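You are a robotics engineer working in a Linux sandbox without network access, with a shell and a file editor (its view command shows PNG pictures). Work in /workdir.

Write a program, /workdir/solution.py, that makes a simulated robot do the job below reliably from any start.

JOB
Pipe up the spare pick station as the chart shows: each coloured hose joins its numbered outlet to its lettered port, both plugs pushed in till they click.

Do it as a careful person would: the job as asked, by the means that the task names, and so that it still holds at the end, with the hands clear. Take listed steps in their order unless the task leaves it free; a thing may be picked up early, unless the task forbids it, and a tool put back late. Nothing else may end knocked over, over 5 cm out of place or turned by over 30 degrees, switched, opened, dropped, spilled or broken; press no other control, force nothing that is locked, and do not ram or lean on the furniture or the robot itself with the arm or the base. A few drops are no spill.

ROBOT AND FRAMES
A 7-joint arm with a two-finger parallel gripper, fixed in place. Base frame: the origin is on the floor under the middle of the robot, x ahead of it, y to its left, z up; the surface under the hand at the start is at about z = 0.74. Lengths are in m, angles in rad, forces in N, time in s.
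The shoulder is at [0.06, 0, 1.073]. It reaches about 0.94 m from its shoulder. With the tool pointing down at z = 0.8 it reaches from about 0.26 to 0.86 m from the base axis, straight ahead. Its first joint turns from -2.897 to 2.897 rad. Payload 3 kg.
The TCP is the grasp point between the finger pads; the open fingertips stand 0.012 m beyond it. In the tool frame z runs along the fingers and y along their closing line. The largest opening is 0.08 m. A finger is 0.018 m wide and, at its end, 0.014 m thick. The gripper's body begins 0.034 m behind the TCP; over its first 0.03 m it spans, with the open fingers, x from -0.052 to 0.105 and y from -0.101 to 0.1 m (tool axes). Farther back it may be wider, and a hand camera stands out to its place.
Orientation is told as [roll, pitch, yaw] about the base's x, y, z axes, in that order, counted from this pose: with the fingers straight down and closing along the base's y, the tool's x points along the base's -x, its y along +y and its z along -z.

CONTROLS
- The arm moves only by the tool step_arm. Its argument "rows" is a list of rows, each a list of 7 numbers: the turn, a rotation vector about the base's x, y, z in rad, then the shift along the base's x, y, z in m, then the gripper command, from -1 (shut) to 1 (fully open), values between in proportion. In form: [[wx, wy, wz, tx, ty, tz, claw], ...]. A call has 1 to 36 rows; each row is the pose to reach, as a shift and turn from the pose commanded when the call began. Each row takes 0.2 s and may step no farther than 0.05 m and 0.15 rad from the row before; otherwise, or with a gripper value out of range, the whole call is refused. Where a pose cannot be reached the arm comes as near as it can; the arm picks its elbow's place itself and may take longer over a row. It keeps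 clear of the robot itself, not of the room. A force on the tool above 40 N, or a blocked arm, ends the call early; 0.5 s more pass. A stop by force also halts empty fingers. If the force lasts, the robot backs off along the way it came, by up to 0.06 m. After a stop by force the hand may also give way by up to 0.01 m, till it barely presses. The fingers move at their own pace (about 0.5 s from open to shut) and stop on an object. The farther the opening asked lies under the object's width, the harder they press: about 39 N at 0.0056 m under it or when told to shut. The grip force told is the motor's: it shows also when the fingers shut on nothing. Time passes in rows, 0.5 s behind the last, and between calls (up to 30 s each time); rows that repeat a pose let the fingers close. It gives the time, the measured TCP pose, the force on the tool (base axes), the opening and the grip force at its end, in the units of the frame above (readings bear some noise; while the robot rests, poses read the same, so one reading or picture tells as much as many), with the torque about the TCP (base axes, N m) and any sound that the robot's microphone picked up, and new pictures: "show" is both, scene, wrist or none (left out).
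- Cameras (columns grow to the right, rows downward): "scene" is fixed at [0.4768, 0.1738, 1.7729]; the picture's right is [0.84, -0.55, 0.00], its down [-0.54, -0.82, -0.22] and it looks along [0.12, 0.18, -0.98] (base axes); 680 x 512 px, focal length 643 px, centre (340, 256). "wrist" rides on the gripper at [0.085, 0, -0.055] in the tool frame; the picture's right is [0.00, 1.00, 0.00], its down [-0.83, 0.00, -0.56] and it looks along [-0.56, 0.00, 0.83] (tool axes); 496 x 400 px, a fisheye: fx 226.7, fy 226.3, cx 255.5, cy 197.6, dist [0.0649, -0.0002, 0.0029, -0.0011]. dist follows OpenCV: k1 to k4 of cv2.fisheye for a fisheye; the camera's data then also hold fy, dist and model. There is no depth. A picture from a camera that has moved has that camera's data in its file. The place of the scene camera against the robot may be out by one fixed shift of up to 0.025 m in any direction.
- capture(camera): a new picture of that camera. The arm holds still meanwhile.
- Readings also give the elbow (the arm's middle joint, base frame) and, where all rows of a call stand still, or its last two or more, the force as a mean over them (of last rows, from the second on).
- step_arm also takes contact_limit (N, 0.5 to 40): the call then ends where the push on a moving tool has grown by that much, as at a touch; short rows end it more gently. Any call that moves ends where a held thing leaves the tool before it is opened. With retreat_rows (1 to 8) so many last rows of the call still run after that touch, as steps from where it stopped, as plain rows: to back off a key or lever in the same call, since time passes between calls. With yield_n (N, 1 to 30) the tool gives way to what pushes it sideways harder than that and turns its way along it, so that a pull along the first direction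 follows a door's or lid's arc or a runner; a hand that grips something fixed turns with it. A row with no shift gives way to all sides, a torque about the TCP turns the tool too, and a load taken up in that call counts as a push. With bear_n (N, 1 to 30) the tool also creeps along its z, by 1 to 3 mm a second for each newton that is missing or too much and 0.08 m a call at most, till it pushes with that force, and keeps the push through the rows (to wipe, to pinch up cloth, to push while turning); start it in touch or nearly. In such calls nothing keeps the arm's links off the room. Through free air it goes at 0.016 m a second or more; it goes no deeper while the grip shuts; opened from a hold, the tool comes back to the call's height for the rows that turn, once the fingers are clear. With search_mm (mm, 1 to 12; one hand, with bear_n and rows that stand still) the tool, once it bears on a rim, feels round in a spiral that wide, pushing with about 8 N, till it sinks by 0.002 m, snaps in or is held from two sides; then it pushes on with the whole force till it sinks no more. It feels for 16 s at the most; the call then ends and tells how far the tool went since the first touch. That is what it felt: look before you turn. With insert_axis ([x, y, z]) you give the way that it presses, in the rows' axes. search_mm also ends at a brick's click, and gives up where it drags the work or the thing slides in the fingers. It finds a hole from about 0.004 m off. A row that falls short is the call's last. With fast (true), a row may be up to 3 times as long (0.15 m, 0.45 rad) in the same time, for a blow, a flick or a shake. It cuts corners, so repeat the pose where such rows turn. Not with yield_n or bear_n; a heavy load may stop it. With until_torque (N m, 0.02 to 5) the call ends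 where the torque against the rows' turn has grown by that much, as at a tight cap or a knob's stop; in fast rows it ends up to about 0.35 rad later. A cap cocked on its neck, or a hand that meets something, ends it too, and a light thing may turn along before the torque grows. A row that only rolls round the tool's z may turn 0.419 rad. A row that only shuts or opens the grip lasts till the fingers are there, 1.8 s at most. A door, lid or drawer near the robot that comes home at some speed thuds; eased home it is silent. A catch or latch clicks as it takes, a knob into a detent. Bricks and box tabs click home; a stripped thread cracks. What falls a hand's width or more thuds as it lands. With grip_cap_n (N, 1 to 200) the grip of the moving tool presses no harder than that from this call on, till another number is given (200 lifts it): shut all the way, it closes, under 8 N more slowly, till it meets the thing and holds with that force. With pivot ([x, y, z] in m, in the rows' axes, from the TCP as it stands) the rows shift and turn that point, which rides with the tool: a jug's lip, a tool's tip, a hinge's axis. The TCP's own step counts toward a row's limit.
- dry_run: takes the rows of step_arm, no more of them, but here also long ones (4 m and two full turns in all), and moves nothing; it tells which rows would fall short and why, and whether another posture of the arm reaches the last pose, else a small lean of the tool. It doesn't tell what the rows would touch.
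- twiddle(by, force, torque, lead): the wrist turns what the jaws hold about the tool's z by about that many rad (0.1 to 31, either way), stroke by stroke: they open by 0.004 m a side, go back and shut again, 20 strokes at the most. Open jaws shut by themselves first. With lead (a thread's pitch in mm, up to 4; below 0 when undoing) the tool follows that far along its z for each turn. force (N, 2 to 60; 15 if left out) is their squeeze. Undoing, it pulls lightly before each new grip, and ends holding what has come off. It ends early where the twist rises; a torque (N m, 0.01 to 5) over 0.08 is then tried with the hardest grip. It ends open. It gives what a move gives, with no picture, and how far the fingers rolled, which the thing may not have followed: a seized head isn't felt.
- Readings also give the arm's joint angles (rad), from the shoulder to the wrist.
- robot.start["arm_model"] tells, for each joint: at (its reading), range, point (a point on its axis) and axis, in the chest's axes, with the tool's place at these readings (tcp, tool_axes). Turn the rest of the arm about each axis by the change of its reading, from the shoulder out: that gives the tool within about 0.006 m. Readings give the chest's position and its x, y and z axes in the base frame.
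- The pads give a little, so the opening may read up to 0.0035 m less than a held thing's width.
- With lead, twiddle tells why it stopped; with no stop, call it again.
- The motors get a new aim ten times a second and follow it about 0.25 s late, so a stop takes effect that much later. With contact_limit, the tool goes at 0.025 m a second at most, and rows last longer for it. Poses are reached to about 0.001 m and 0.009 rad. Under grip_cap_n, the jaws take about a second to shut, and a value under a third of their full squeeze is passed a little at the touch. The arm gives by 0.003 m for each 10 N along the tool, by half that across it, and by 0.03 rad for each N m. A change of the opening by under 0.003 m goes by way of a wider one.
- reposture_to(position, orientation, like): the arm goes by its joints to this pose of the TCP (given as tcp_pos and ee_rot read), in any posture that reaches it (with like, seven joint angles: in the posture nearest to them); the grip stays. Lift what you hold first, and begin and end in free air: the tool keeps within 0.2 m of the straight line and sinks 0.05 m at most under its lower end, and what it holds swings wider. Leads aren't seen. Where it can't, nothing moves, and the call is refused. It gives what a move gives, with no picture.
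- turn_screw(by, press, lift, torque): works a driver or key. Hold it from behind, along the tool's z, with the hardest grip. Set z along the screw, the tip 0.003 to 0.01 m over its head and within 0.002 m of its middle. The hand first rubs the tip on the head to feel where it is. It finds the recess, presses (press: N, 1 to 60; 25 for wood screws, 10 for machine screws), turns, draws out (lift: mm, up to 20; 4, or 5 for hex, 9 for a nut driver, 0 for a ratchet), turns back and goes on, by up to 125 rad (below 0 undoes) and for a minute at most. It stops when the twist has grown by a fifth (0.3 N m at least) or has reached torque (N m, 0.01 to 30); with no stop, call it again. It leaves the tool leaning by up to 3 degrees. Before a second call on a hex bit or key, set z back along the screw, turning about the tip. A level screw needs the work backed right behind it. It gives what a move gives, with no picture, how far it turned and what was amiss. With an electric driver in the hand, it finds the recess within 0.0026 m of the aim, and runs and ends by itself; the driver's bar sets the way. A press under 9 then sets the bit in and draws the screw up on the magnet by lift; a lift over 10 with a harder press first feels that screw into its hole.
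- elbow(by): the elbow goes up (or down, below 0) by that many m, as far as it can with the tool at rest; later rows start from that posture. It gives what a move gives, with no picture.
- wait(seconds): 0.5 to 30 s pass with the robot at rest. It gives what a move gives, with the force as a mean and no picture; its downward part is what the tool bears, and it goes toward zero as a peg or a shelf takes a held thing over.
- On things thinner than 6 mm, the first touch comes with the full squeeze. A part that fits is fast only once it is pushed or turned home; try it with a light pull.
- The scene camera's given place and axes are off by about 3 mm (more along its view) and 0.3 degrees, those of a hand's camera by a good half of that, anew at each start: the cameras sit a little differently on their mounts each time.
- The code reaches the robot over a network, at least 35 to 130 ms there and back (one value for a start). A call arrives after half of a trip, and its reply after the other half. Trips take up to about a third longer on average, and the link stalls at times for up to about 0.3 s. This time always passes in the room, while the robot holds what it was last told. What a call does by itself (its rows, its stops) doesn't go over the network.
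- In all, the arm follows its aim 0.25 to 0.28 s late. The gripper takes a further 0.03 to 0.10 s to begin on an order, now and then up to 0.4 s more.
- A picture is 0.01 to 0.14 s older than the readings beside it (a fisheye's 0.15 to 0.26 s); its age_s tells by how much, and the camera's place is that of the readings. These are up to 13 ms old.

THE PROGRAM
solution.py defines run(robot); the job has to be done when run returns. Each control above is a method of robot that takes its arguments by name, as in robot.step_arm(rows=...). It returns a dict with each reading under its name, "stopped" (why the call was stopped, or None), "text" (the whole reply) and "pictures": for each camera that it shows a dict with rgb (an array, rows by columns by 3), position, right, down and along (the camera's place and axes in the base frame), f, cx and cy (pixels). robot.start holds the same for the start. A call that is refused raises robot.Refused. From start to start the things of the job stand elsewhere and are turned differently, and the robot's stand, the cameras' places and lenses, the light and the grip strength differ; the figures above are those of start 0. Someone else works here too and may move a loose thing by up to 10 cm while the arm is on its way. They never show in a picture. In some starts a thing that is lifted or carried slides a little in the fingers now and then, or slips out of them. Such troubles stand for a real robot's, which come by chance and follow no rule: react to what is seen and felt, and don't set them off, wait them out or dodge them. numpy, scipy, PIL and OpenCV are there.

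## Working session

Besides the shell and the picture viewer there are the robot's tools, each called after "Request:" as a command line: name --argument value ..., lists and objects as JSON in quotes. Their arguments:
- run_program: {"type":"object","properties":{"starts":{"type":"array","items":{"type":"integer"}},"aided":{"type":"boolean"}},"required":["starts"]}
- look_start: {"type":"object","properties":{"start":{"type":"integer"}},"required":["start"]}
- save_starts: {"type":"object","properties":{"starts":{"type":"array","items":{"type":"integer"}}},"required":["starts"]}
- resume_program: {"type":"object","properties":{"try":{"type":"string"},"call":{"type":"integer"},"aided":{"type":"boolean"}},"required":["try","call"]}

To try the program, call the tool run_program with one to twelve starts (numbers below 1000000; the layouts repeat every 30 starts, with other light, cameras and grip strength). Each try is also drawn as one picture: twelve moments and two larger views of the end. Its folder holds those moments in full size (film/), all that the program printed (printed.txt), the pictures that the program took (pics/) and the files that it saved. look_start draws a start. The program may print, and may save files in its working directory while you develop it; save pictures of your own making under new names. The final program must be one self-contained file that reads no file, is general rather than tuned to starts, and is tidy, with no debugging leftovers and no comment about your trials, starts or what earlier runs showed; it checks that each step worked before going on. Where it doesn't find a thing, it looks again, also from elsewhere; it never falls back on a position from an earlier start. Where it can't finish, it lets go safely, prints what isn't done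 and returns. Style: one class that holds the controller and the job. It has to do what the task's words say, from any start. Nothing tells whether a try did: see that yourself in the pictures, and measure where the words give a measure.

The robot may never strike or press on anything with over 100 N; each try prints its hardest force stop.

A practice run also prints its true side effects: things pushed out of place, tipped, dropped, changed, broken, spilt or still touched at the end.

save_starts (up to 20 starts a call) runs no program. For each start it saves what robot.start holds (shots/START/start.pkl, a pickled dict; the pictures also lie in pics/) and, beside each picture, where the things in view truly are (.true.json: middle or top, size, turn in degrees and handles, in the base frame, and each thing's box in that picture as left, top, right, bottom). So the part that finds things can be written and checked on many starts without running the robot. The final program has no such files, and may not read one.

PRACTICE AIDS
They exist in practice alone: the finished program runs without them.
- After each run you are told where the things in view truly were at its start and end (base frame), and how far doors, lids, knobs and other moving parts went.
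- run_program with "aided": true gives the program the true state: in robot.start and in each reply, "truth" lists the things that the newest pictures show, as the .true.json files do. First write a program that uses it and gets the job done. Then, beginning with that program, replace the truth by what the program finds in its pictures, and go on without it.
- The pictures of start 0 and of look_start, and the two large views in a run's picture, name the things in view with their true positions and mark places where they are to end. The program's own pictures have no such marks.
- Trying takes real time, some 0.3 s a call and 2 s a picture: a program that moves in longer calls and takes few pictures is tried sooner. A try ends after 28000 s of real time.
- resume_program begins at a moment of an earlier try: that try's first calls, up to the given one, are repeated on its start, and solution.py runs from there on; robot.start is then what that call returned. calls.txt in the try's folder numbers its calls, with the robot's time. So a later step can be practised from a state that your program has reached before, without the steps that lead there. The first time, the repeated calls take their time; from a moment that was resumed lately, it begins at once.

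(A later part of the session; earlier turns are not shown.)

```bash
cd /workdir; sed -n 420,860p solution.py
```

```text
    def look(self, camera="wrist"):
        return self.view_of(self.robot.capture(camera=camera)["pictures"][camera])

    def look_at(self, target, distance, yaw, tilt):
        axes = tool_axes(yaw, tilt)
        self.go(target - axes @ (CAMERA_ALONG * distance + CAMERA_AT), axes, rest=2)
        return self.look()

    # ----------------------------------------------------------------- station

    def to_base(self, points):
        return self.origin + np.asarray(points, float) @ self.frame.T

    def to_station(self, points):
        return (np.asarray(points, float) - self.origin) @ self.frame

    @staticmethod
    def spot_station(view):
        """Where the pattern of ten white labels fits the picture best: score (0 to 1), x, y, yaw."""
        cell = 0.002
        xs, ys = np.arange(0.0, 1.0, cell), np.arange(-0.7, 0.8, cell)
        shade = np.log(sample(view, grid(UP * LABEL_Z, heading(0), heading(np.pi / 2), xs, ys)).min(2) + 12)
        radius = np.hypot(*np.mgrid[-9:10, -9:10]) * cell
        label, ground = (radius >= 0.006) & (radius <= 0.0105), (radius >= 0.0145) & (radius <= 0.018)
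        kernel = (label / label.sum() - ground / ground.sum()).astype(np.float32)
        response = np.clip(cv2.filter2D(shade, -1, kernel) / 0.6, -0.5, 1.0)
        best = (-1.0, 0.0, 0.0, 0.0)
        for yaw in np.radians(np.arange(-179.0, 180.0, 2.0)):
            offsets = np.rint(LABELS @ turn([0, 0, yaw]).T / cell).astype(int)
            score = sum(np.roll(response, (-dy, -dx), (0, 1)) for dx, dy, _ in offsets) / len(offsets)
            j, i = np.unravel_index(score.argmax(), score.shape)
            best = max(best, (float(score[j, i]), xs[i], ys[j], yaw))
        return best

    def sight_mark(self, view, mark, is_label, reach):
        """The pixel at which a label or a socket's hole near the station point mark is seen, or None."""
        cell = 0.0004
        half = 34 if is_label else 16
        y, x = np.mgrid[-half:half + 1, -half:half + 1] * cell
        if is_label:
            size = np.maximum(abs(x), abs(y))
            bright, dark = (size > 0.009) & (size <= 0.011), (size > 0.011) & (size < 0.013)
        else:
            size = np.hypot(x, y)
            bright, dark = (size > 0.0035) & (size < 0.0058), size < 0.003
        kernel = (bright / bright.sum() - dark / dark.sum()).astype(np.float32)
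        margin = int(reach / cell)
        steps = np.arange(-half - margin, half + margin + 1) * cell
        centre = self.to_base(mark)
        patch = sample(view, grid(centre, self.frame[:, 0], self.frame[:, 1], steps, steps)).mean(2)
        score = cv2.matchTemplate(patch, kernel, cv2.TM_CCORR)
        top = peak(score)
        if top is None or patch.min() < 1 or score.max() < 0.25 * patch.mean():
            return None
        return project(view, centre + self.frame[:, :2] @ (top - margin) * cell)

    def fit_station(self, views):
        """Fits the station's place and the hand camera's mounting error to the labels and holes seen."""
        marks = np.vstack([LABELS, HOLES])
        state = np.r_[self.origin, np.arctan2(self.frame[1, 0], self.frame[0, 0]), self.mount_error]
        for reach in (0.008, 0.004, 0.003):
            seen = []
            for view in views:
                mounted = self.remount(view, state[4:])
                pixels = {k: self.sight_mark(mounted, mark, k < len(LABELS), reach) for k, mark in enumerate(marks)}
                pixels = {k: pixel for k, pixel in pixels.items() if pixel is not None}
                if pixels:
                    seen.append((view, marks[list(pixels)], np.array(list(pixels.values()))))

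            def misfit(x):
                errors = [project(self.remount(view, x[4:]), x[:3] + points @ turn([0, 0, x[3]]).T) - pixels
                          for view, points, pixels in seen]
                return np.concatenate([*map(np.ravel, errors), 0.3 * x[4:] / 0.003, [0.3 * x[2] / 0.001]])

            fit = least_squares(misfit, state, loss="cauchy", f_scale=0.4, x_scale=0.001)
            state = fit.x
            self.origin, self.frame = state[:3], turn([0, 0, state[3]])
        self.mount_error = state[4:]
        return int((np.linalg.norm(fit.fun[:-7].reshape(-1, 2), axis=1) < 0.8).sum())

    def sight_station(self, views):
        """Takes the station's rough place from the best of the views. Tells whether any shows it."""
        score, x, y, yaw = max(map(self.spot_station, views))
        self.origin, self.frame, self.chart = np.array([x, y, 0.0]), turn(yaw * UP), None
        return score > 0.55

    def measure_station(self):
        """Looks at the station from five sides, and then at the chart. Tells whether both were made out."""
        ahead = bearing(self.origin)
        views = [self.look_at(self.to_base([0, 0, 0.77]), 0.28, ahead, -0.3)]
        if not self.sight_station(views):
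            return False
        for u, distance, twist, tilt in STATION_VIEWS:
            views.append(self.look_at(self.to_base([u, 0, 0.77]), distance, ahead + twist, tilt))
        if self.fit_station(views) <= 50:
            return False
        views = [self.overlook(u, 0.11) for u in (-0.08, 0.08)]
        return self.fit_chart(views) > 0.6 and (self.read_chart(views) or self.read_chart([*views, self.face_chart()]))

    def find_station(self):
        """Looks for the station from one place after the other."""
        views = [self.view_of(picture) for picture in self.now["pictures"].values()]
        for ahead in (0.0, 0.9, -0.5, 0.45):
            if self.sight_station(views) and self.measure_station():
                return True
            self.follow(self.over(0.42 * heading(ahead) + 1.1 * UP, tool_axes(ahead, -0.2)), rest=1)
            views = [self.look("scene"), self.look()]
        return False

    def fit_chart(self, views):
        """Finds the chart by the edge along its foot. Gives the share of that edge that was seen."""
        cell = 0.002
        xs, ys = np.arange(-0.5, 0.5, cell), np.arange(0.17, 0.40, cell)
        step = np.float32(np.repeat([-1, 1], 5) / 5)[:, None]
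        sights = [self.free_sight(view) for view in views]
        best = (-1.0, None)
        for angle in np.radians(np.arange(-24, 25.0)):
            axes = self.frame @ turn(angle * UP)
            points = grid(self.to_base(TABLE_Z * UP), axes[:, 0], axes[:, 1], xs, ys)
            edges = [cv2.filter2D(np.log(sample(view, points).mean(2) + 8), -1, step)
                     * (cv2.erode(sample(view, points, sight), np.ones((11, 3))) > 0.99)
                     for view, sight in zip(views, sights)]
            edge = np.tanh(np.max(edges, axis=0) / 0.25)
            score = cv2.blur(edge, (int(CHART_WIDTH / cell), 1), borderType=cv2.BORDER_CONSTANT)
            cell_at = np.unravel_index(score.argmax(), score.shape)
            best = max(best, (score.max(), (points[cell_at], axes)), key=lambda entry: entry[0])
        self.chart = best[1]
        return best[0]

    def on_chart(self, spots):
        """The base frame's points for spots on the chart, given across and up from the middle of its foot."""
        foot, axes = self.chart
        return foot + np.asarray(spots) @ [axes[:, 0], unit(axes @ [0, CHART_SLOPE, 1])]

    def face_chart(self):
        """A picture of the chart's diagram from the front."""
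        middle = self.on_chart(np.mean(list(CIRCLES.values()), axis=0))
        return self.look_at(middle, 0.32, bearing(middle), 0.1)

    def read_chart(self, views):
        """Follows the coloured lines of the chart's diagram. Tells whether they join five outlets to five ports."""
        aside = np.linspace((-0.006, 0), (0.006, 0), 7)[:, None]
        lines = {outlet + port: self.on_chart(np.linspace(CIRCLES[outlet], CIRCLES[port], 40)[6:-6] + aside)
                 for outlet in "12345" for port in "ABCDE"}
        piping = {}
        for colour in COLOURS:
            covers = [np.float32(paint(view["rgb"], colour, 0.001)) for view in views]
            shares = {}
            for ends, points in lines.items():
                seen = np.max([sample(view, points, cover) for view, cover in zip(views, covers)], axis=0)
                shares[ends] = seen.mean(1).max()
            second, best = sorted(shares, key=shares.get)[-2:]
            if shares[best] > max(0.3, 1.2 * shares[second]):
                piping.update(dict.fromkeys(best, colour))
        self.piping = piping if len(piping) == len(SOCKETS) else {}
        return bool(self.piping)

    # ------------------------------------------------------------------- plugs

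    def free_sight(self, view):
        """A mask of a wrist picture that leaves out the fingers and, once it is found, the chart."""
        place, axes = view["tool"]
        mask = np.ones(view["rgb"].shape[:2], np.float32)
        mask[int(project(view, place + axes @ FINGER_CORNER)[1]) - 5:] = 0
        if self.chart is not None:
            rim = shell([(-0.5, 0), (0.5, 0), (0.5, 1), (-0.5, 1)], 0, 0, 0.1)
            height = CHART_TOP - TABLE_Z
            rim = rim[:len(rim) // 2] @ [[CHART_WIDTH + 0.01, 0, 0], [0, 0, 0], [0, CHART_SLOPE * height, height]]
            cv2.fillPoly(mask, [np.int32(project(view, self.chart[0] + rim @ self.chart[1].T))], 0)
        return mask

    def table_map(self, view, colour, height):
        """Where a colour is seen on a level plane."""
        points = grid(self.to_base([0, 0, height]), self.frame[:, 0], self.frame[:, 1], MAP_US, MAP_VS)
        return np.float32(paint(sample(view, points), colour, MAP_CELL) * sample(view, points, self.free_sight(view)))

    def spot_plugs(self, view, colour):
        """Plugs of a colour that seem to lie on the table: (score, middle, axis toward the nose), best first."""
        cover = self.table_map(view, colour, LYING_Z)
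        blobs = cv2.GaussianBlur(cover, (0, 0), 4) - cv2.GaussianBlur(cover, (0, 0), 12)
        rows, columns = np.nonzero(ON_TABLE & (blobs > 0.18) & (blobs == cv2.dilate(blobs, np.ones((13, 13)))))
        angles = np.radians(np.arange(0, 360, 6.0))
        along, across = np.meshgrid(np.arange(-32, 26.0), np.arange(-13, 14.0), indexing="ij")
        cos, sin = np.cos(angles)[:, None, None], np.sin(angles)[:, None, None]
        dx = np.float32(along * cos - across * sin).reshape(len(angles), -1)
        dy = np.float32(along * sin + across * cos).reshape(len(angles), -1)
        side = abs(across)
        body, flanks = (abs(along) <= 8) & (side <= 4), (abs(along) <= 10) & (side >= 9)
        nose, shoulders = (along >= 14) & (side <= 6), (along <= -13) & (side >= 7)
        found = []
        for row, column in zip(rows, columns):
            seen = cv2.remap(cover, dx + np.float32(column), dy + np.float32(row), cv2.INTER_LINEAR)
            seen = seen.reshape(-1, *along.shape)
            hose = seen[:, :12, 9:18].max(2).mean(1)
            score = (0.7 * seen[:, body].mean(1) + 0.5 * np.minimum(hose, 0.6) - seen[:, flanks].mean(1)
                     - 0.7 * seen[:, nose].mean(1) - 0.5 * seen[:, shoulders].mean(1))
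            k = score.argmax()
            middle = self.to_base([MAP_US[column], MAP_VS[row], LYING_Z])
            found.append((float(score[k]), middle, self.frame @ heading(angles[k])))
        return sorted((plug for plug in found if plug[0] > 0.4), key=lambda plug: -plug[0])

    @staticmethod
    def draw_plug(eye, plane, metal, middle, axis):
        """A plug as seen from eye on a square patch (centre, axes, cell, half): its body is 1, its ends are metal."""
        centre, axes, cell, half = plane
        fine = 3
        canvas = np.zeros((fine * (2 * half + 1),) * 2, np.float32)
        side = unit(np.cross(axis, axes[2]))
        angles = np.linspace(0, 2 * np.pi, 16, endpoint=False)[:, None]
        ring = np.cos(angles) * side + np.sin(angles) * np.cross(axis, side)
        level = (eye - middle) @ axis
        shades = {NOSE: metal, BODY: 1.0, COLLAR: metal, STUB: 1.0 if metal else 0.0}
        for part in sorted(shades, key=lambda part: -max(part[0] - level, level - part[1])):
            rays = (np.vstack([middle + end * axis + part[2] * ring for end in part[:2]]) - eye) @ axes.T
            spots = rays[:, :2] / rays[:, 2:] * np.linalg.norm(centre - eye) / cell
            corners = np.rint(((spots + half) * fine + (fine - 1) / 2) * 16).astype(np.int32)
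            cv2.fillConvexPoly(canvas, cv2.convexHull(corners), shades[part], cv2.LINE_8, 4)
        return cv2.resize(canvas, (2 * half + 1,) * 2, interpolation=cv2.INTER_AREA)

    def fit_plug(self, views, colour, middle, axis, keep_height=False):
        """Fits a plug's pose to its outline in the views: middle, axis and the worst view's likeness (1 is good)."""
        cell, half = 0.0005, 56
        steps = np.arange(-half, half + 1) * cell
        black = colour == "black"
        metal = -0.4 if black else 0.0
        patches, unhidden = [], []
        for view in views:
            ray = unit(middle - view["position"])
            right = unit(np.cross(view["axes"][1], ray))
            axes = np.array([right, np.cross(ray, right), ray])
            patch = sample(view, grid(middle, axes[0], axes[1], steps, steps))
            cover = np.float32(-np.log(patch.mean(2) + 8) if black else paint(patch, colour, cell))
            patches.append((view["position"], (middle, axes, cell, half), cover))
            others = np.max([paint(patch, name, cell) for name in TINTS if name != colour], axis=0)
            unhidden.append(cv2.dilate(np.uint8(others > 0.4), np.ones((7, 7))) == 0)
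        side = unit(np.cross(UP, axis))
        top = np.cross(axis, side)

        def pose(x):
            x = x * ([1, 1, 0, 1, 0] if keep_height else 1)
            return middle + x[:3] * 0.001, unit(axis + 0.05 * (x[3] * side + x[4] * top))

        def soft(image, width):
            """Blurs a patch; for a black plug it also takes out what is as smooth as a shadow."""
            image = cv2.GaussianBlur(image, (0, 0), width)
            return image - cv2.GaussianBlur(image, (0, 0), 7) if black else image

        def compare(x, soften, masks):
            for (eye, plane, cover), mask in zip(patches, masks):
                drawn = self.draw_plug(eye, plane, metal, *pose(x))
                yield soft(drawn, np.hypot(soften, 1.2))[mask], soft(cover, soften)[mask]

        def misfit(x, soften, masks):
            errors = [drawn * (drawn @ seen) / (drawn @ drawn + 1e-6) - seen
                      for drawn, seen in compare(x, soften, masks)]
            return np.concatenate([*errors, 0.1 * x[2:]])

        x = np.zeros(5)
        for soften, rim in ((4.0, 27), (1.0, 13)):
            outlines = [self.draw_plug(eye, plane, float(black), *pose(x)) for eye, plane, _ in patches]
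            masks = unhidden & (np.array([cv2.dilate(outline, np.ones((rim, rim))) for outline in outlines]) > 0.5)
            if masks.sum((1, 2)).min() < 600:
                return middle, axis, 0.0
            for _ in range(6):
                slopes = np.array([(misfit(x + d, soften, masks) - misfit(x - d, soften, masks)) / 0.8
                                   for d in 0.4 * np.eye(5)])
                change = -np.linalg.solve(slopes @ slopes.T + 0.01 * np.eye(5), slopes @ misfit(x, soften, masks))
                x = x + np.clip(change, -3, 3)
                if abs(change).max() < 0.08:
                    break
        likeness = min(np.corrcoef(drawn, seen)[0, 1] if min(drawn.std(), seen.std()) > 0.02 else 0.0
                       for drawn, seen in compare(x, 1.0, masks))
        return *pose(x), float(likeness) / (0.75 if black else 1.0)

    # -------------------------------------------------------------- finding

    def outward(self, degrees):
        """The level direction at this angle in the station's frame: 0 is to the right, 90 toward the chart."""
        return self.frame @ heading(np.radians(degrees))

    def pointing(self, degrees, tilt):
        """Tool axes with the camera toward this direction of the station; a tilt above 0 lowers the camera."""
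        return self.frame @ tool_axes(np.radians(degrees + 180), tilt)

    def overlook(self, u, v):
        """A picture from above of the table round a place."""
        axes = self.pointing(0 if u > 0 else 180, -0.45)
        place = self.to_base([u, v, TABLE_Z]) - axes @ (CAMERA_ALONG * 0.32 + CAMERA_AT)
        self.opening = AJAR
        self.straighten()
        self.follow(self.over(place, axes), rest=1)
        return self.look()

    def survey(self, colour, u, v):
        """Looks at the table round a place, and notes where hoses of other colours lie."""
        view = self.overlook(u, v)
        hoses = {name: np.uint8(self.table_map(view, name, TABLE_Z + 0.003) > (0.4 if name in TINTS else 0.6))
                 for name in COLOURS}
        hoses["black"] = cv2.morphologyEx(hoses["black"], cv2.MORPH_CLOSE, np.ones((5, 5)))
        hoses["black"] &= 1 - cv2.dilate(sum(hoses[name] for name in TINTS).clip(0, 1), np.ones((11, 11)))
        others = {name for socket, name in self.piping.items() if name != colour and socket not in self.seated}
        taken = sum(map(hoses.get, others), 0 * hoses[colour])
        fresh = (abs(MAP_US - u - 0.05 * np.sign(u)) < 0.16) & (abs(MAP_VS - v) < 0.25)[:, None]
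        self.clutter[fresh] = (ON_TABLE & (taken > 0))[fresh]
        plugs = cv2.morphologyEx(self.clutter, cv2.MORPH_OPEN, cv2.getStructuringElement(cv2.MORPH_ELLIPSE, (7, 7)))
        for body in cv2.findContours(plugs, cv2.RETR_EXTERNAL, cv2.CHAIN_APPROX_NONE)[0]:
            along, centre = cv2.fitLine(body, cv2.DIST_L2, 0, 0.01, 0.01).reshape(2, 2)
            cv2.polylines(plugs, [np.int32(centre + np.outer([-19, 19], along))], False, 1, 5)
        self.room_maps = [np.minimum(cv2.distanceTransform(1 - things, cv2.DIST_L2, 3) * MAP_CELL, 1)
                          for things in (self.clutter, plugs)]
        return view

    def room(self, points):
        """How near points on the table come to the hoses of other colours, and how near to their plugs."""
        columns, rows = np.rint((self.to_station(points)[:, :2] - [MAP_US[0], MAP_VS[0]]) / MAP_CELL).astype(int).T
        cells = np.clip(rows, 0, len(MAP_VS) - 1), np.clip(columns, 0, len(MAP_US) - 1)
        return [room_map[cells].min(initial=1.0) for room_map in self.room_maps]

    def loose_plugs(self, colour, side):
        """Yields the loose plugs of a colour as (middle, axis), looking from one place after the other."""
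        tried = []
        for u, v in SURVEYS:
            view = self.survey(colour, u * side, v)
            plugs = []
            for _, middle, axis in self.spot_plugs(view, colour)[:6]:
                middle, axis, likeness = self.fit_plug([view], colour, middle, axis, keep_height=True)
                if likeness > 0.64 and all(np.linalg.norm(middle - other) > 0.015 for other in tried):
                    plugs.append((middle, axis))
            for plug in sorted(plugs, key=lambda plug: (min(self.awkwardness(*plug), 1), self.to_station(plug[0])[1])):
                plug = self.measure(colour, *plug)
                if plug is not None:
                    tried.append(plug[0])
                    yield plug

    def awkwardness(self, middle, axis, slant=SLANTS[0]):
        """How hard it is to take a plug that lies so at a slant: 0 is easy, and from 1 on it is not to be tried."""
        place, axes = self.grasp_pose(middle, axis, slant)
        outward = axes[:, 2] @ heading(bearing(place))
        from_hoses, from_plugs = self.finger_room(place, axes)
        round_wrist = self.wrist_clearance(place, axes, wrist_roll(place, axes))
        return max(np.interp(self.clearance(place, axes), [-0.1, 0.003, 0.012], [10, 1, 0]),
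                   np.interp(round_wrist, [-0.1, 0.012, 0.03], [10, 1, 0]),
                   np.interp(outward, [0.41, 0.57, 1.0], [0, 1, 3]),
                   np.interp(yaw_margin(place, axes), [0, 0.3, 0.5], [2, 1, 0]),
                   np.interp(from_hoses, [0, 0.001, 0.012], [1.5, 0.8, 0]),
                   np.interp(from_plugs, [0, 0.005, 0.02], [2, 1, 0]))

    def finger_room(self, place, axes):
        """How far the tips of the fingers, standing ajar, are from other hoses and from their plugs."""
        tips = [(x, side * (AJAR / 2 + y), 0.012) for x in (-0.008, 0, 0.008) for y in (-0.003, 0.002, 0.007, 0.012)
                for side in (-1, 1)]
        tips = place + np.array(tips) @ axes.T
        return self.room(tips[tips[:, 2] < TABLE_Z + 0.005])[0], self.room(tips[tips[:, 2] < TABLE_Z + 0.013])[1]

    def rank_spots(self, spots):
        """Sorts spots (middle, axis, cost) by how well a plug that lies there can be picked up for plugging."""
        def cost(spot):
            middle, axis, extra = spot
            u, v, _ = self.to_station(middle + 0.02 * axis)
            from_hoses, from_plugs = self.room(middle + np.outer([-0.018, -0.006, 0.006, 0.018], axis))
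            crowded = max(0.02 - from_hoses, 0) / 0.02 + max(0.05 - from_plugs, 0) / 0.02
            awkward = sum(self.awkwardness(middle, turn(spring * UP) @ axis) for spring in (-0.2, 0, 0.2))
            used = sum(np.linalg.norm(middle - other) < 0.02 for other in self.used_spots)
            return extra + awkward + crowded + used + max(-0.12 - v, -0.345 - u, u - 0.40, 0) / 0.015

        return [spot[:2] for spot in sorted(spots, key=cost)]

    def trail_spots(self, socket, within, swing=0):
        """Places for the free plug of a hose that hangs from a socket, within so many degrees of its swung trail."""
        wish = TRAILS[socket] + swing
        foot = np.r_[self.to_base(SOCKETS[socket])[:2], LYING_Z]
        return self.rank_spots([(foot + TRAIL * self.outward(wish + off), self.outward(wish + off), abs(off) / 60)
                                for off in range(-within, within + 1, 4)])

    def lane_spots(self, middle, axis):
        """Places beside the station for a plug of a loose hose, with the nose to the front."""
        side = np.sign(self.to_station(middle)[0])
        spots = [(self.to_base([side * u, v, LYING_Z]), self.outward(nose)) for u in np.arange(0.23, 0.37, 0.015)
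                 for v in (-0.10, -0.07, -0.04, 0.0) for nose in (235, 255, 270, 285, 305)]
        return self.rank_spots([(place, nose, np.linalg.norm(place - middle) / 0.2 + 1 - nose @ axis
                                 + (1 - nose @ self.outward(270))) for place, nose in spots])

    # --------------------------------------------------------------- picking

    @staticmethod
    def grasp_pose(middle, axis, slant, flip=False):
        """The tool's pose on a lying plug, with the fingers at the angle slant to the way its nose points."""
        top = unit(UP - axis * axis[2])
        z = np.cos(slant) * axis - np.sin(slant) * top
        x = (np.sin(slant) * axis + np.cos(slant) * top) * (-1 if flip else 1)
        lowest = FINGER_CORNER @ abs(np.array([x, 0 * x, z]) @ np.column_stack([top, UP]))
        place = middle - GRIP * np.cos(slant) / np.cos(SLANTS[0]) * axis + (lowest[0] - 0.005) * top
        place[2] = max(place[2], TABLE_Z + 0.0004 + lowest[1])
        return place, np.column_stack([x, np.cross(z, x), z])

    def plain_hold(self, slant):
        """Where a plug sits in the tool frame when it is taken as intended: its middle and its axis."""
        middle, axis = LYING_Z * UP, heading(0)
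        place, axes = self.grasp_pose(middle, axis, slant)
        return axes.T @ (middle - place), axes.T @ axis

    def close_views(self, point, axis):
        """Two pictures from close by, to the left and to the right of something that lies along axis."""
        axes = upright(point, tool_axes(np.arctan2(axis[1], axis[0]) + np.pi, 0), CRUISE_Z)[1] @ turn([0, 0.26, 0])
        between = np.r_[point[:2], max(point[2] + 0.08, 0.845)] - 0.01 * unit(axes[:, 0] * [1, 1, 0])
        if spare_reach(between, axes) < 0:
            axes = tool_axes(bearing(point), 0.3)
            between = point - axes @ (CAMERA_ALONG * 0.18 + CAMERA_AT)
        self.opening = AJAR
        views = []
        for sideways in (0.055, -0.055):
            stand = between + sideways * axes[:, 1]
            if abs(self.to_station(stand)[:2] / [0.17, 0.10]).max() < 1:
                stand[2] = max(stand[2], 0.89)
            stands = [stand + back * (0.5 * UP - self.outward(90)) for back in np.arange(0, 0.2, 0.02)]
            stand = next((stand for stand in stands if self.clearance(stand, axes) > 0.008), stands[-1])
            self.follow(self.over(stand, axes, near=0.16), rest=1)
            views.append(self.look())
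        return views

    def measure(self, colour, middle, axis):
        """Looks at a plug from close by. Gives its pose, or None if it is not there."""
        return self.locate(self.close_views(middle, axis), colour, middle, axis)

    def locate(self, views, colour, middle, axis):
        """A plug's pose in two views, lying flat or held up by its hose. A black one is tried either way round."""
        poses = []
        for way in (axis, -axis) if colour == "black" else (axis,):
            flat = self.fit_plug(views, colour, middle, way, keep_height=True)
            free = self.fit_plug(views, colour, *flat[:2])
            if free[0][2] > LYING_Z + 0.004 or free[1][2] > 0.3:
                free = self.fit_plug(views, colour, free[0], -free[1] if free[1][2] > 0.3 else free[1])
            lifted = (free[0][2] > LYING_Z + 0.0025 or abs(free[1][2]) > 0.16) and free[2] > flat[2]
            poses.append(free if lifted else (flat[0], unit(flat[1] * [1, 1, 0]), flat[2]))
        middle, axis, likeness = max(poses, key=lambda pose: pose[2])
        middle[2] = max(middle[2], TABLE_Z + NOSE[2] - 0.02 * axis[2])
        return (middle, axis) if likeness > 0.66 else None

    def hose_holds(self, colour, middle, axis):
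        """Follows the hose behind a plug in two views, and gives places to take it by: (point, axis, offset)."""
        views = self.close_views(middle - 0.085 * unit(axis * [1, 1, 0]), axis)
```

```bash
cd /workdir && sed -n 860,1292p solution.py
```

```text
        views = self.close_views(middle - 0.085 * unit(axis * [1, 1, 0]), axis)
        covers = [np.float32(paint(view["rgb"], colour, 0.0007)) for view in views]
        bends = 0.06 * np.array(list(itertools.product(range(-7, 8), repeat=2)))
        point, way = middle + COLLAR[0] * axis, axis
        holds = []
        for offset in COLLAR[0] - np.arange(0.01, 0.135, 0.01):
            side = unit(np.cross(UP, way))
            ways = unit(way + bends @ [side, np.cross(way, side)])
            points = point - ways[:, None] * np.linspace(0.003, 0.018, 6)[:, None]
            points[..., 2] = np.maximum(points[..., 2], TABLE_Z + STUB[2])
            seen = np.min([sample(view, points, cover) for view, cover in zip(views, covers)], axis=0).mean(1)
            k = np.argmax(seen - 0.1 * np.linalg.norm(bends, axis=1))
            if seen[k] < 0.2:
                break
            way = unit(point - points[k, -1])
            point = point - 0.01 * way
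            holds.append((point - 0.002 * UP, way, offset))
        return holds

    def gauge(self, colour):
        """How far the held plug has slid along its axis; None if it isn't seen, or not alone between the fingers."""
        view = self.look()
        middle, axis = self.position + self.axes @ self.held[0], self.axes @ self.held[1]
        cell = 0.00025
        widths, lengths = np.arange(-24, 25) * cell, np.arange(-0.030, 0.030, cell)
        facing = unit(view["position"] - middle)
        strip = sample(view, grid(middle + 0.005 * facing, self.axes[:, 1], axis, widths, lengths))
        cover = -np.log(strip.mean(2) + 8) if colour == "black" else paint(strip, colour, cell)
        ends = np.repeat([-1, 1, 0, 1, -1], [16, 16, 48, 16, 16]) / 32
        score = np.correlate(cover[:, 12:37].mean(1), ends)
        k = score.argmax()
        body = cover[k + 40:k + 88].mean(0)
        centred = colour == "black" or abs(body @ widths) < 0.00125 * body.sum()
        return lengths[k] + (len(ends) - 1) / 2 * cell if score[k] > 0.15 and centred else None

    def holds(self):
        return PLUG_WIDTHS[0] < self.now["gripper_width"] < PLUG_WIDTHS[1]

    def failures(self, place, axes):
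        """How often a grasp has failed at a place, turned ones counting half; infinite once that is too often."""
        count = sum(1.0 if np.linalg.norm(axes - other_axes) < 0.3 else 0.5
                    for other, other_axes in self.failed_grasps if np.linalg.norm(place - other) < 0.018)
        return count if count < 1.5 else np.inf

    def grab(self, place, axes, least=PLUG_WIDTHS[0]):
        """Shuts the fingers at the given pose of the tool. Tells whether they hold something of the right width."""
        self.opening = AJAR
        height = 0.02 if np.linalg.norm(self.aim[0] - place) < 0.04 else 0.04
        descent = [(place + rise * UP, axes) for rise in (0.005, 0.002, 0.0007, 0)]
        if (self.follow(self.over(place + height * UP, axes, near=0.16))
                and self.wrist_clearance(place, axes, self.now["joint angles"][6]) > 0.012
                and self.follow(descent, step=0.012, rest=1, contact_limit=TOUCH)
                and self.position[2] < place[2] + 0.004):
            if self.force[2] > 3:
                self.go(self.position + 0.0004 * UP, axes)
            self.set_opening(0.0)
            return least < self.now["gripper_width"] < PLUG_WIDTHS[1]
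        return False

    def pick(self, colour, middle, axis, slant):
        """Takes a plug at a slant, and grips it anew if it sits too far in or out. A flat one is pressed true."""
        for least, most in GRIP_ERRORS:
            place, axes = self.grasp_pose(middle, axis, slant)
            if not self.grab(place, axes):
                break
            if axis[2] == 0:
                self.go(place - 0.0018 * UP, axes, rest=2)
            self.held = (self.axes.T @ (middle - self.position) * [1, 0, 1], unit(self.axes.T @ axis * [1, 0, 1]))
            self.go(place + 0.002 * UP, axes)
            if not self.regauge(colour):
                break
            if least < self.grip_error() < most:
                return True
            middle = middle + self.grip_error() * unit(axis * [1, 1, 0])
            self.let_go(0.02 * UP)
        self.let_go(0.05 * UP)
        return False

    def grip_error(self):
        """How much farther than is best the held plug stands out of the fingers."""
        return self.held[0] @ self.held[1] - GRIP

    def regauge(self, colour):
        shift = self.gauge(colour) if self.holds() else None
        if shift is None:
            return False
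        self.held = (self.held[0] + shift * self.held[1], self.held[1])
        return True

    def let_go(self, retreat):
        self.set_opening(AJAR, rows=2)
        self.held = None
        self.go(self.aim[0] + retreat, step=0.02)

    def shift_route(self, start, end, nose, loose):
        """Waypoints that move a plug; a loose hose that has to turn far is lifted clear and laid out anew."""
        swing = abs(yaw_and_tilt(*start)[0] - yaw_and_tilt(*end)[0])
        lift, lower = [(start[0] + 0.05 * UP, start[1])], [(end[0] + rise * UP, end[1]) for rise in (0.05, 0.025, 0)]
        if swing < (1.0 if loose else 2.0):
            return lift + lower
        if loose:
            above = end[0] - 0.17 * nose
            return [*lift, upright(*start, 1.02), upright(above, end[1], 1.02), upright(above, end[1], 0.97), *lower]
        return None

    def shift_plug(self, holds, goals, loose):
        """Moves a plug that the hand cannot take at a slant to the first of the goals that it can get to."""
        def grasp(point, axis, slant, flip, skew):
            return self.grasp_pose(point, turn(skew * UP) @ axis, slant, flip)

        def cost(hold, way):
            pose = grasp(*hold[:2], *way)
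            gap = min(self.clearance(*pose), self.finger_room(*pose)[1] - 0.001)
            if gap < 0.001 or yaw_margin(*pose) < 0.3 or spare_reach(*pose) < LEAST_SPARE:
                return np.inf
            crowded = np.interp(self.room([hold[0]])[0], [0.004, 0.016], [3, 0])
            return (abs(way[0] - np.pi / 2) + abs(way[2]) + 15 * abs(hold[2]) + crowded + self.failures(*pose)
                    - 100 * min(gap, 0.008) - min(yaw_margin(*pose), 1))

        ways = itertools.product(np.radians([90, 75, 105, 60, 120]), (False, True), (0, -0.25, 0.25))
        options = sorted(((cost(hold, way), hold, way) for way in ways for hold in holds), key=lambda option: option[0])
        for _, (point, axis, offset), way in (option for option in options[:30] if option[0] < np.inf):
            start = grasp(point, axis, *way)
            by_hose = offset < COLLAR[0]
            if not by_hose:
                start = start[0] + (0.003 if self.finger_room(*start)[0] < 0.001 else 0.0015) * UP, start[1]
            for middle, nose in goals[:12]:
                place, axes = grasp(middle + offset * nose, nose, *way)
                end = np.r_[place[:2], max(start[0][2], place[2]) + 0.002], axes
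                route = self.shift_route(start, end, nose, loose)
                if route and self.clearance(*end) > 0.003 and yaw_margin(*end) > 0.3:
                    break
            else:
                continue
            if self.reaches(self.over(start[0] + 0.04 * UP, start[1], near=0.16) + [start] + route):
                if self.grab(*start, least=0.0 if by_hose else PLUG_WIDTHS[0]):
                    self.creep_in(route)
                else:
                    self.failed_grasps.append(start)
                self.let_go(0.08 * UP)
                self.used_spots.append(middle)
                return True
        return False

    # -------------------------------------------------------------- plugging

    def plug_pose(self, socket, lean, held, height):
        """The tool's pose, leaning toward lean, that has a held plug upright with its tip this high over a socket."""
        middle, axis = held
        axes = self.pointing(lean, np.arctan2(axis[0], axis[2]))
        return self.to_base(SOCKETS[socket]) + height * UP - axes @ (middle + NOSE[1] * axis), axes

    def leans(self, socket, held):
        """The directions in which the hand has room to lean at a socket, the best first."""
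        wish = LEANS[socket]
        poses = {lean: self.plug_pose(socket, lean, held, -0.012) for lean in range(wish - 50, wish + 51, 5)}
        free = [lean for lean, pose in poses.items()
                if self.clearance(*pose, slack=0.004) > 0.002 and yaw_margin(*pose) > 0.3]
        return sorted(free, key=lambda lean: (spare_reach(*poses[lean]) < 0.02, abs(lean - wish)))

    def laying_route(self, socket, lean, held, trail, share):
        """Waypoints that lift a hose clear, touch its free plug down in the direction trail and draw it to a socket.

        The hanging hose falls the way that the held plug's tail is tipped; share (0 to 1) tips it toward trail.
        """
        place, axes = self.aim
        stage, lean_axes = self.plug_pose(socket, lean, held, 0.04)

        def tipped(angle, part, twist):
            twisted = turn(twist * UP) @ lean_axes
            plumb = upright(stage, twisted, CRUISE_Z)[1]
            return turn(part * turn_between(plumb, turn(angle * np.cross(UP, trail)) @ twisted)) @ plumb

        spread = np.arctan2(trail @ self.outward(lean + 90), trail @ self.outward(lean))
        twist = -np.sign(spread) * max(np.radians(SPREAD) - abs(spread), 0)
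        last_yaw = bearing(stage + (TOUCHDOWN - HANG) * trail) + YAW_MIDDLE + 2.9
        twist = min(twist, last_yaw - yaw_and_tilt(stage, tipped(0.6, share, 0))[0])
        hanging = tipped(0.6, share, twist)
        above = np.r_[(stage + TOUCHDOWN * trail + HANG * unit(hanging @ held[1] * [1, 1, 0]))[:2], CRUISE_Z]
        above = above if share else upright(above, hanging, CRUISE_Z)[0]
        crossing = self.to_station(place)[0] * np.sign(self.to_station(above)[0]) < 0.165
        height = 1.19 if crossing and self.seated else 1.08 if crossing else 1.01
        return [upright(place, axes, height), upright(above, hanging, height), (above, hanging),
                (stage + 0.06 * trail + 0.025 * UP, tipped(0.35, max(share, 0.5), twist / 2)), (stage, lean_axes)]

    def tethered_route(self, socket, lean, held):
        """Waypoints that take a hose's second plug over the other hoses to a socket."""
        stage, lean_axes = self.plug_pose(socket, lean, held, 0.045)
        swung = sidelong(stage, lean_axes)
        return [upright(stage + 0.02 * self.outward(lean), swung, 0.955), (np.r_[stage[:2], 0.93], swung),
                (np.r_[stage[:2], 0.905], lean_axes), (stage, lean_axes)]

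    def depth(self, socket):
        """How far the held plug's tip is under a socket's mouth."""
        tip = self.position + self.axes @ (self.held[0] + NOSE[1] * self.held[1])
        return SOCKETS[socket][2] - self.to_station(tip)[2]

    def press(self, socket, place, axes):
        """Pushes the held plug down from a pose over a socket, easing off side loads. Gives "in", "rim" or "off"."""
        if not self.go(place + 0.003 * UP, axes, step=0.015, rest=2, contact_limit=TOUCH):
            return "off"
        idle = self.force
        self.clicked = False
        for reach in (0.003, 0.0055, 0.008, 0.011, 0.0145, 0.0175, 0.020):
            self.send([(place - reach * UP, axes)] * 3)
            push = self.force - idle
            if self.clicked or self.now["stopped"] or push[2] > 26:
                break
            if push[2] > 5 and self.depth(socket) < 0.0025:
                return "rim"
            if push[2] < 3.5 and self.depth(socket) > 0.0085:
                return "off"
            place[:2] += 0.00015 * push[:2]
        return "in" if self.stays(idle) else "off"

    def stays(self, idle):
        """Tries the held plug with a light pull, and presses it back down if it holds."""
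        seat = self.position[2]
        for lift in (seat + 0.001 - self.aim[0][2], *[0.0008] * 6):
            self.nudge(lift)
            if self.position[2] - seat > 0.0025:
                break
            if (idle - self.force)[2] > 3:
                self.nudge(-0.0045)
                self.nudge(0.0025)
                return True
        return False

    def shove(self, socket):
        """Takes a plug that stands in a socket by its collar and pushes on its shoulder. Tells whether it is home."""
        axes = self.aim[1]
        mouth = self.to_base(SOCKETS[socket]) - axes @ FINGER_CORNER
        place = mouth + 0.0285 * UP
        self.set_opening(AJAR, rows=2)
        self.follow([(np.r_[self.aim[0][:2], place[2]], axes), (place, axes)], step=0.01, rest=1)
        self.set_opening(0.0)
        idle = self.force
        for reach in np.arange(0.005, 0.023, 0.0025):
            self.send([(place - reach * UP, axes)] * 3)
            if self.clicked or self.now["stopped"] or (self.force - idle)[2] > 27:
                break
        home = self.clicked or ((self.force - idle)[2] > 22 and (self.position - mouth)[2] < 0.0205)
        self.send([(np.r_[self.aim[0][:2], self.position[2]], axes)] * 2)
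        return home

    def insert(self, colour, socket, lean):
        """Feels for a socket's hole with light touches and pushes the held plug in. Tells whether it found the hole."""
        if not self.regauge(colour) or abs(self.grip_error()) > 0.006:
            return False
        place, axes = self.plug_pose(socket, lean, self.held, 0.0)
        for along, across in PROBES:
            outcome = self.press(socket, place + along * self.outward(lean) + across * self.outward(lean + 90), axes)
            if outcome == "in":
                return True
            self.go(np.r_[self.aim[0][:2], place[2] + 0.004], step=0.01)
            if outcome == "off":
                break
        return False

    def withdraw(self):
        """Lets go of a plug that stands in a socket and rises clear of the hoses."""
        self.let_go(-0.035 * self.axes[:, 2])
        place, axes = np.r_[self.aim[0][:2], 0.935], self.aim[1]
        swung = sidelong(place, axes)
        swing = [(place - 0.035 * UP, axes), (place, swung)]
        rise = [(place - 0.065 * UP, axes)] if np.allclose(swung, axes) else swing
        self.follow([*rise, upright(place, swung, CRUISE_Z)])

    def put_down(self, spots):
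        """Lays the held plug on the first spot that the hand can get to, and lets go."""
        def route(middle, axis):
            axes = self.grasp_pose(middle, axis, STEEP)[1]
            place = middle + NOSE[1] * axis + 0.002 * UP - axes @ (self.held[0] + NOSE[1] * self.held[1])
            inward = unit((self.origin - place) * [1, 1, 0])
            return [upright(place + 0.09 * inward, axes, 0.94), (place + 0.04 * UP, axes), (place, axes)]

        if self.holds():
            self.follow([(np.r_[self.aim[0][:2], 0.93], self.aim[1]), upright(*self.aim, 0.955)], step=0.03)
            self.raise_elbow()
            routes = [route(*spot) for spot in spots]
            self.creep_in(next(filter(self.reaches, routes), routes[0]))
        self.let_go(0.05 * UP)

    def plan_route(self, socket, held, trails=()):
        """A lean at a socket and waypoints to there that the arm can follow, or None. A loose hose needs trails."""
        for lean in self.leans(socket, held):
            routes = [self.laying_route(socket, lean, held, trail, share) for share in (1, 0) for trail in trails]
            for route in routes or [self.tethered_route(socket, lean, held)]:
                if self.reaches(route + [self.plug_pose(socket, lean, held, -0.018)]):
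                    return lean, route
        return None

    def slants(self, socket):
        """The slants at which the arm can bring a plug to a socket, the best first."""
        return [slant for slant in SLANTS if self.plan_route(socket, self.plain_hold(slant))] or list(SLANTS)

    def deliver(self, colour, socket):
        """Carries the held plug to a socket and pushes it home. A loose hose's other end is laid out on the way."""
        anchor = self.anchor(colour)
        spots = self.trail_spots(anchor or socket, 32 if anchor else 20)
        place, axes = self.aim
        inward = unit((self.origin - place) * [1, 1, 0]) * (0.09 if anchor else 0.0)
        lifted = self.follow([(place + 0.04 * UP, axes), upright(place + inward, axes, 0.94)], step=0.03)
        self.raise_elbow()
        trails = [] if anchor else [trail for _, trail in spots]
        plan = lifted and self.plan_route(socket, self.held, trails)
        if plan and self.creep_in(plan[1]) and self.insert(colour, socket, plan[0]):
            if self.clicked or self.shove(socket) or self.shove(socket):
                self.seated.add(socket)
            self.withdraw()
        else:
            self.put_down(spots if anchor else self.trail_spots(socket, 20, swing=30))

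    def lay_anew(self, colour, socket):
        """Draws a seated plug out again to lay its hose out afresh, when the free end is out of the hand's reach."""
        held = self.plain_hold(self.slants(socket)[0])
        for lean in self.leans(socket, held):
            place, axes = self.plug_pose(socket, lean, held, -SEATED_DEPTH)
            hover = place - 0.035 * axes[:, 2]
            route = self.over(np.r_[hover[:2], 0.97], sidelong(hover, axes))
            route += [(np.r_[hover[:2], 0.92], axes), (hover, axes)]
            if self.reaches(route + [(place, axes)]):
                break
        else:
            return
        if self.creep_in(route + [(place, axes)]):
            self.set_opening(0.0)
            self.held = held
            idle = self.force
            for lift in np.arange(0.002, 0.02, 0.002) if self.regauge(colour) else []:
                self.send([(place + lift * UP, axes)] * 2)
                if (idle - self.force)[2] > 22 or self.popped:
                    break
            self.send([(self.position, axes)] * 2)
        if self.popped and self.holds():
            self.popped = False
            self.seated.remove(socket)
            self.deliver(colour, socket)
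        else:
            self.withdraw()

    def slanted_grasps(self, middle, axis, slants):
        """The ways to take a plug for plugging, the best first: (middle, axis, slant). Some turn it a little."""
        slants = sorted(slants, reverse=True) if axis[2] < 0 else slants
        options = []
        for (rank, slant), skew in itertools.product(enumerate(slants), (0, -0.13, 0.13, -0.26, 0.26, -0.38, 0.38)):
            turned = turn(skew * UP) @ axis
            turned[2] = axis[2]
            way = middle + 0.005 * (turned - axis), turned, slant
            awkward = self.awkwardness(*way) + 0.4 * self.failures(*self.grasp_pose(*way))
            if awkward < 1:
                options.append((awkward + 0.3 * rank + 2 * abs(skew), way))
        return [way for _, way in sorted(options, key=lambda option: option[0])]

    def anchor(self, colour):
        """The socket in which a hose already has one end, or None."""
        return next((socket for socket in self.seated if self.piping[socket] == colour), None)

    def advance(self, colour, socket):
        """Does the next thing that brings a loose plug nearer to a socket. Tells whether there was any."""
        anchor = self.anchor(colour)
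        for middle, axis in self.loose_plugs(colour, np.sign(np.cos(np.radians(TRAILS[anchor or socket])))):
            for way in self.slanted_grasps(middle, axis, self.slants(socket)[:2 if anchor else 1]):
                start = self.grasp_pose(*way)
                if self.reaches(self.over(start[0] + 0.04 * UP, start[1], near=0.16) + [start]):
                    if self.pick(colour, *way):
                        self.deliver(colour, socket)
                    self.failed_grasps.append(start)
                    return True
            goals = self.trail_spots(anchor, 32) if anchor else self.lane_spots(middle, axis)
            holds = [(middle + offset * axis, axis, offset) for offset in (0, -0.007, 0.007)]
            if (self.shift_plug(holds, goals, not anchor)
                    or self.shift_plug(self.hose_holds(colour, middle, axis), goals, not anchor)):
                return True
        return False

    def check_seats(self):
        """After the sound of a plug coming out: looks from three sides which of the seated ones are still there."""
        target = self.to_base([0, 0, 0.8])
        self.rise()
        views = [self.look_at(target, 0.26, bearing(target) + twist, 0) for twist in (-1.2, 0.4, 2.0)]
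        steps = np.arange(-40, 41) * 0.0005
        for socket in sorted(self.seated):
            middle = self.to_base(SOCKETS[socket]) + (NOSE[1] - SEATED_DEPTH) * UP
            sides = [unit(np.cross(UP, middle - view["position"])) for view in views]
            patches = [sample(view, grid(middle, side, UP, steps, steps)) for view, side in zip(views, sides)]
            shares = [paint(patch, self.piping[socket], 0.0005)[28:53, 33:48].mean() for patch in patches]
            if max(shares) < 0.3:
                self.seated.remove(socket)
        self.popped = False

    def plug_in(self, colour, socket):
        """One round of attempts to get a hose's plug into a socket."""
        self.failed_grasps, self.used_spots = [], []
        for _ in range(ATTEMPTS):
            if socket in self.seated or self.popped or not self.advance(colour, socket):
                break
        if self.popped:
            self.check_seats()

    def work(self):
        """Fills the sockets in their order. A hose whose second plug can't be had is laid anew for another round."""
        rounds = dict.fromkeys(LEANS, 0)
        while waiting := [socket for socket in LEANS if socket not in self.seated and rounds[socket] < ROUNDS]:
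            socket, colour = waiting[0], self.piping[waiting[0]]
            self.plug_in(colour, socket)
            rounds[socket] += 1
            if socket not in self.seated and self.anchor(colour) and rounds[socket] < ROUNDS:
                self.lay_anew(colour, self.anchor(colour))

    def stand_clear(self):
        """Lays down what is still in the hand, and rises clear of the hoses."""
        if self.held is not None:
            self.put_down(self.lane_spots(self.position, self.outward(270)))
        self.rise()
        self.set_opening(0.08)

    def run(self):
        try:
            if self.find_station():
                self.work()
            else:
                print("The station and its chart could not be made out.")
        except self.robot.Refused as refusal:
            print(f"The robot refused a move: {refusal}")
        with contextlib.suppress(self.robot.Refused):
            self.stand_clear()
        missing = ", ".join(socket for socket in SOCKETS if socket not in self.seated)
        print(f"Not done: no plug is seated in {missing}." if missing else "All five hoses are plugged in as charted.")


def run(robot):
    PipeUp(robot).run()
```

View /workdir/runs/053_start246/film.png

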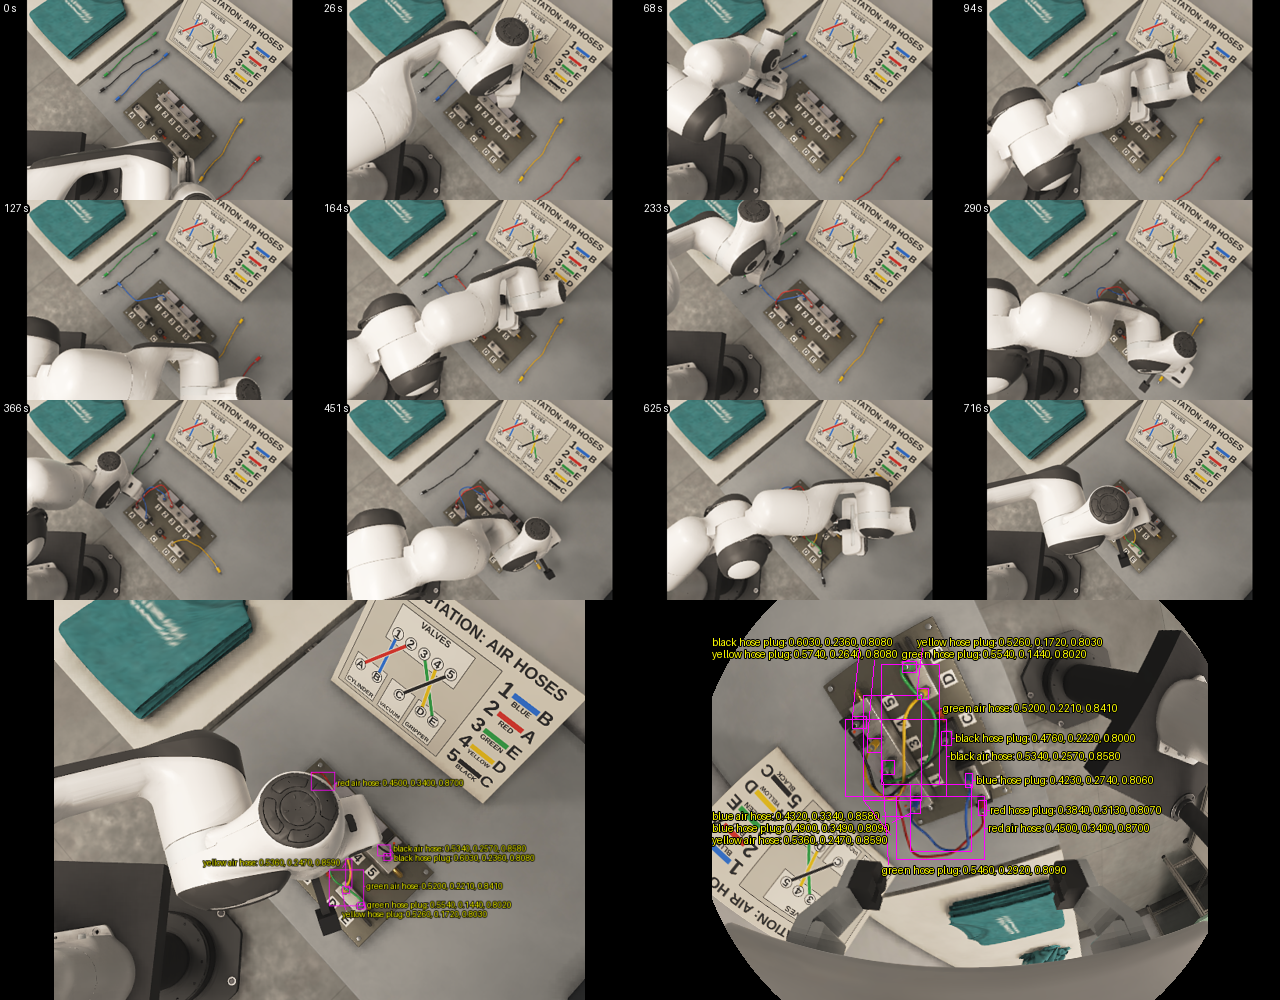

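```bash
cd /workdir && ls runs/053_start246/film; ls runs/053_start246/pics | tail -30; cat runs/053_start246/printed.txt; tail -3 runs/053_start246/calls.txt
```

```text
00_0s.png
01_26s.png
02_68s.png
03_94s.png
04_127s.png
05_164s.png
06_233s.png
07_290s.png
08_366s.png
09_451s.png
10_625s.png
11_716s.png
401_wrist.json
401_wrist.png
406_wrist.json
406_wrist.png
423_wrist.json
423_wrist.png
426_wrist.json
426_wrist.png
428_wrist.json
428_wrist.png
431_wrist.json
431_wrist.png
441_wrist.json
441_wrist.png
448_wrist.json
448_wrist.png
468_wrist.json
468_wrist.png
471_wrist.json
471_wrist.png
475_wrist.json
475_wrist.png
477_wrist.json
477_wrist.png
479_wrist.json
479_wrist.png
488_wrist.json
488_wrist.png
494_wrist.json
494_wrist.png
All five hoses are plugged in as charted.
461 713.4 s step_arm
462 714.6 s step_arm
463 716.2 s step_arm
```

```bash
cd /workdir && cmp solution.py final_v16.py && cat > solution.py <<'EOF'
def run(robot):
    rows = [[0, 0, 0, -0.01 * k, 0.02 * k, 0.005 * k, 1] for k in range(1, 8)]
    reply = robot.step_arm(rows=rows + rows[-1:] * 2, show="both")
    for thing in reply["truth"]:
        if "red" in str(thing):
            print(thing)
EOF
```

```text
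(no output)
```

Request:
resume_program --try "053_start246" --call 463 --aided true

```text
start 246: the program ran to its end; ended at 718 s after 1 calls; force stops 1, the hardest at 40 N; side effects: none; picture: runs/054_start246/film.png
truly, at the start (base frame, m): blue air hose middle [0.39, 0.462, 0.743]; blue hose plug middle [0.492, 0.561, 0.746], turned -44.0 degrees; blue hose plug middle [0.296, 0.357, 0.746], turned -44.0 degrees; red air hose middle [0.762, 0.033, 0.743]; red hose plug middle [0.862, 0.133, 0.746], turned -47.0 degrees; red hose plug middle [0.655, -0.06, 0.746], turned -47.0 degrees; green air hose middle [0.335, 0.564, 0.743]; green hose plug middle [0.439, 0.661, 0.746], turned -45.0 degrees; green hose plug middle [0.239, 0.461, 0.746], turned -45.0 degrees; yellow air hose middle [0.725, 0.162, 0.743]; yellow hose plug middle [0.803, 0.28, 0.746], turned -36.0 degrees; yellow hose plug middle [0.638, 0.05, 0.746], turned -36.0 degrees; black air hose middle [0.335, 0.488, 0.743]; black hose plug middle [0.446, 0.576, 0.746], turned -50.0 degrees; black hose plug middle [0.23, 0.394, 0.746], turned -50.0 degrees; control box middle [0.788, -0.152, 0.765], turned -48.0 degrees
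truly, at the end (base frame, m): blue air hose middle [0.436, 0.331, 0.827]; blue hose plug middle [0.423, 0.275, 0.81], turned -110.0 degrees; blue hose plug middle [0.489, 0.349, 0.809], turned 113.0 degrees; red air hose middle [0.434, 0.364, 0.805]; red hose plug middle [0.34, 0.445, 0.748], turned 43.0 degrees; red hose plug middle [0.518, 0.32, 0.808], turned 111.0 degrees; green air hose middle [0.622, 0.149, 0.788]; green hose plug middle [0.712, 0.073, 0.746], turned 32.0 degrees; green hose plug middle [0.554, 0.144, 0.802], turned 7.0 degrees; yellow air hose middle [0.588, 0.088, 0.792]; yellow hose plug middle [0.659, -0.023, 0.746], turned -159.0 degrees; yellow hose plug middle [0.526, 0.171, 0.804], turned -12.0 degrees; black air hose middle [0.551, 0.164, 0.821]; black hose plug middle [0.566, 0.065, 0.752], turned -140.0 degrees; black hose plug middle [0.603, 0.236, 0.808], turned 112.0 degrees
{'name': 'red air hose', 'centre': [0.434, 0.364, 0.805], 'corners': [[0.351, 0.431, 0.752], [0.516, 0.32, 0.836], [0.517, 0.321, 0.826], [0.351, 0.431, 0.752]], 'top_z': 0.85}
{'name': 'red hose plug', 'centre': [0.34, 0.445, 0.748], 'size': [0.012, 0.012, 0.039], 'yaw': 43.0, 'tilt': 75, 'foot_top_z': [0.735, 0.76]}
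{'name': 'red hose plug', 'centre': [0.518, 0.32, 0.808], 'size': [0.012, 0.012, 0.039], 'yaw': 111.0, 'tilt': 2, 'foot_top_z': [0.788, 0.827]}
```

```bash
cd /workdir && cp final_v16.py solution.py && cmp solution.py runs/053_start246/solution.py && cmp solution.py runs/051_start222/solution.py && echo restored; ls -d runs/054*
```

```text
restored
runs/054_start246
```

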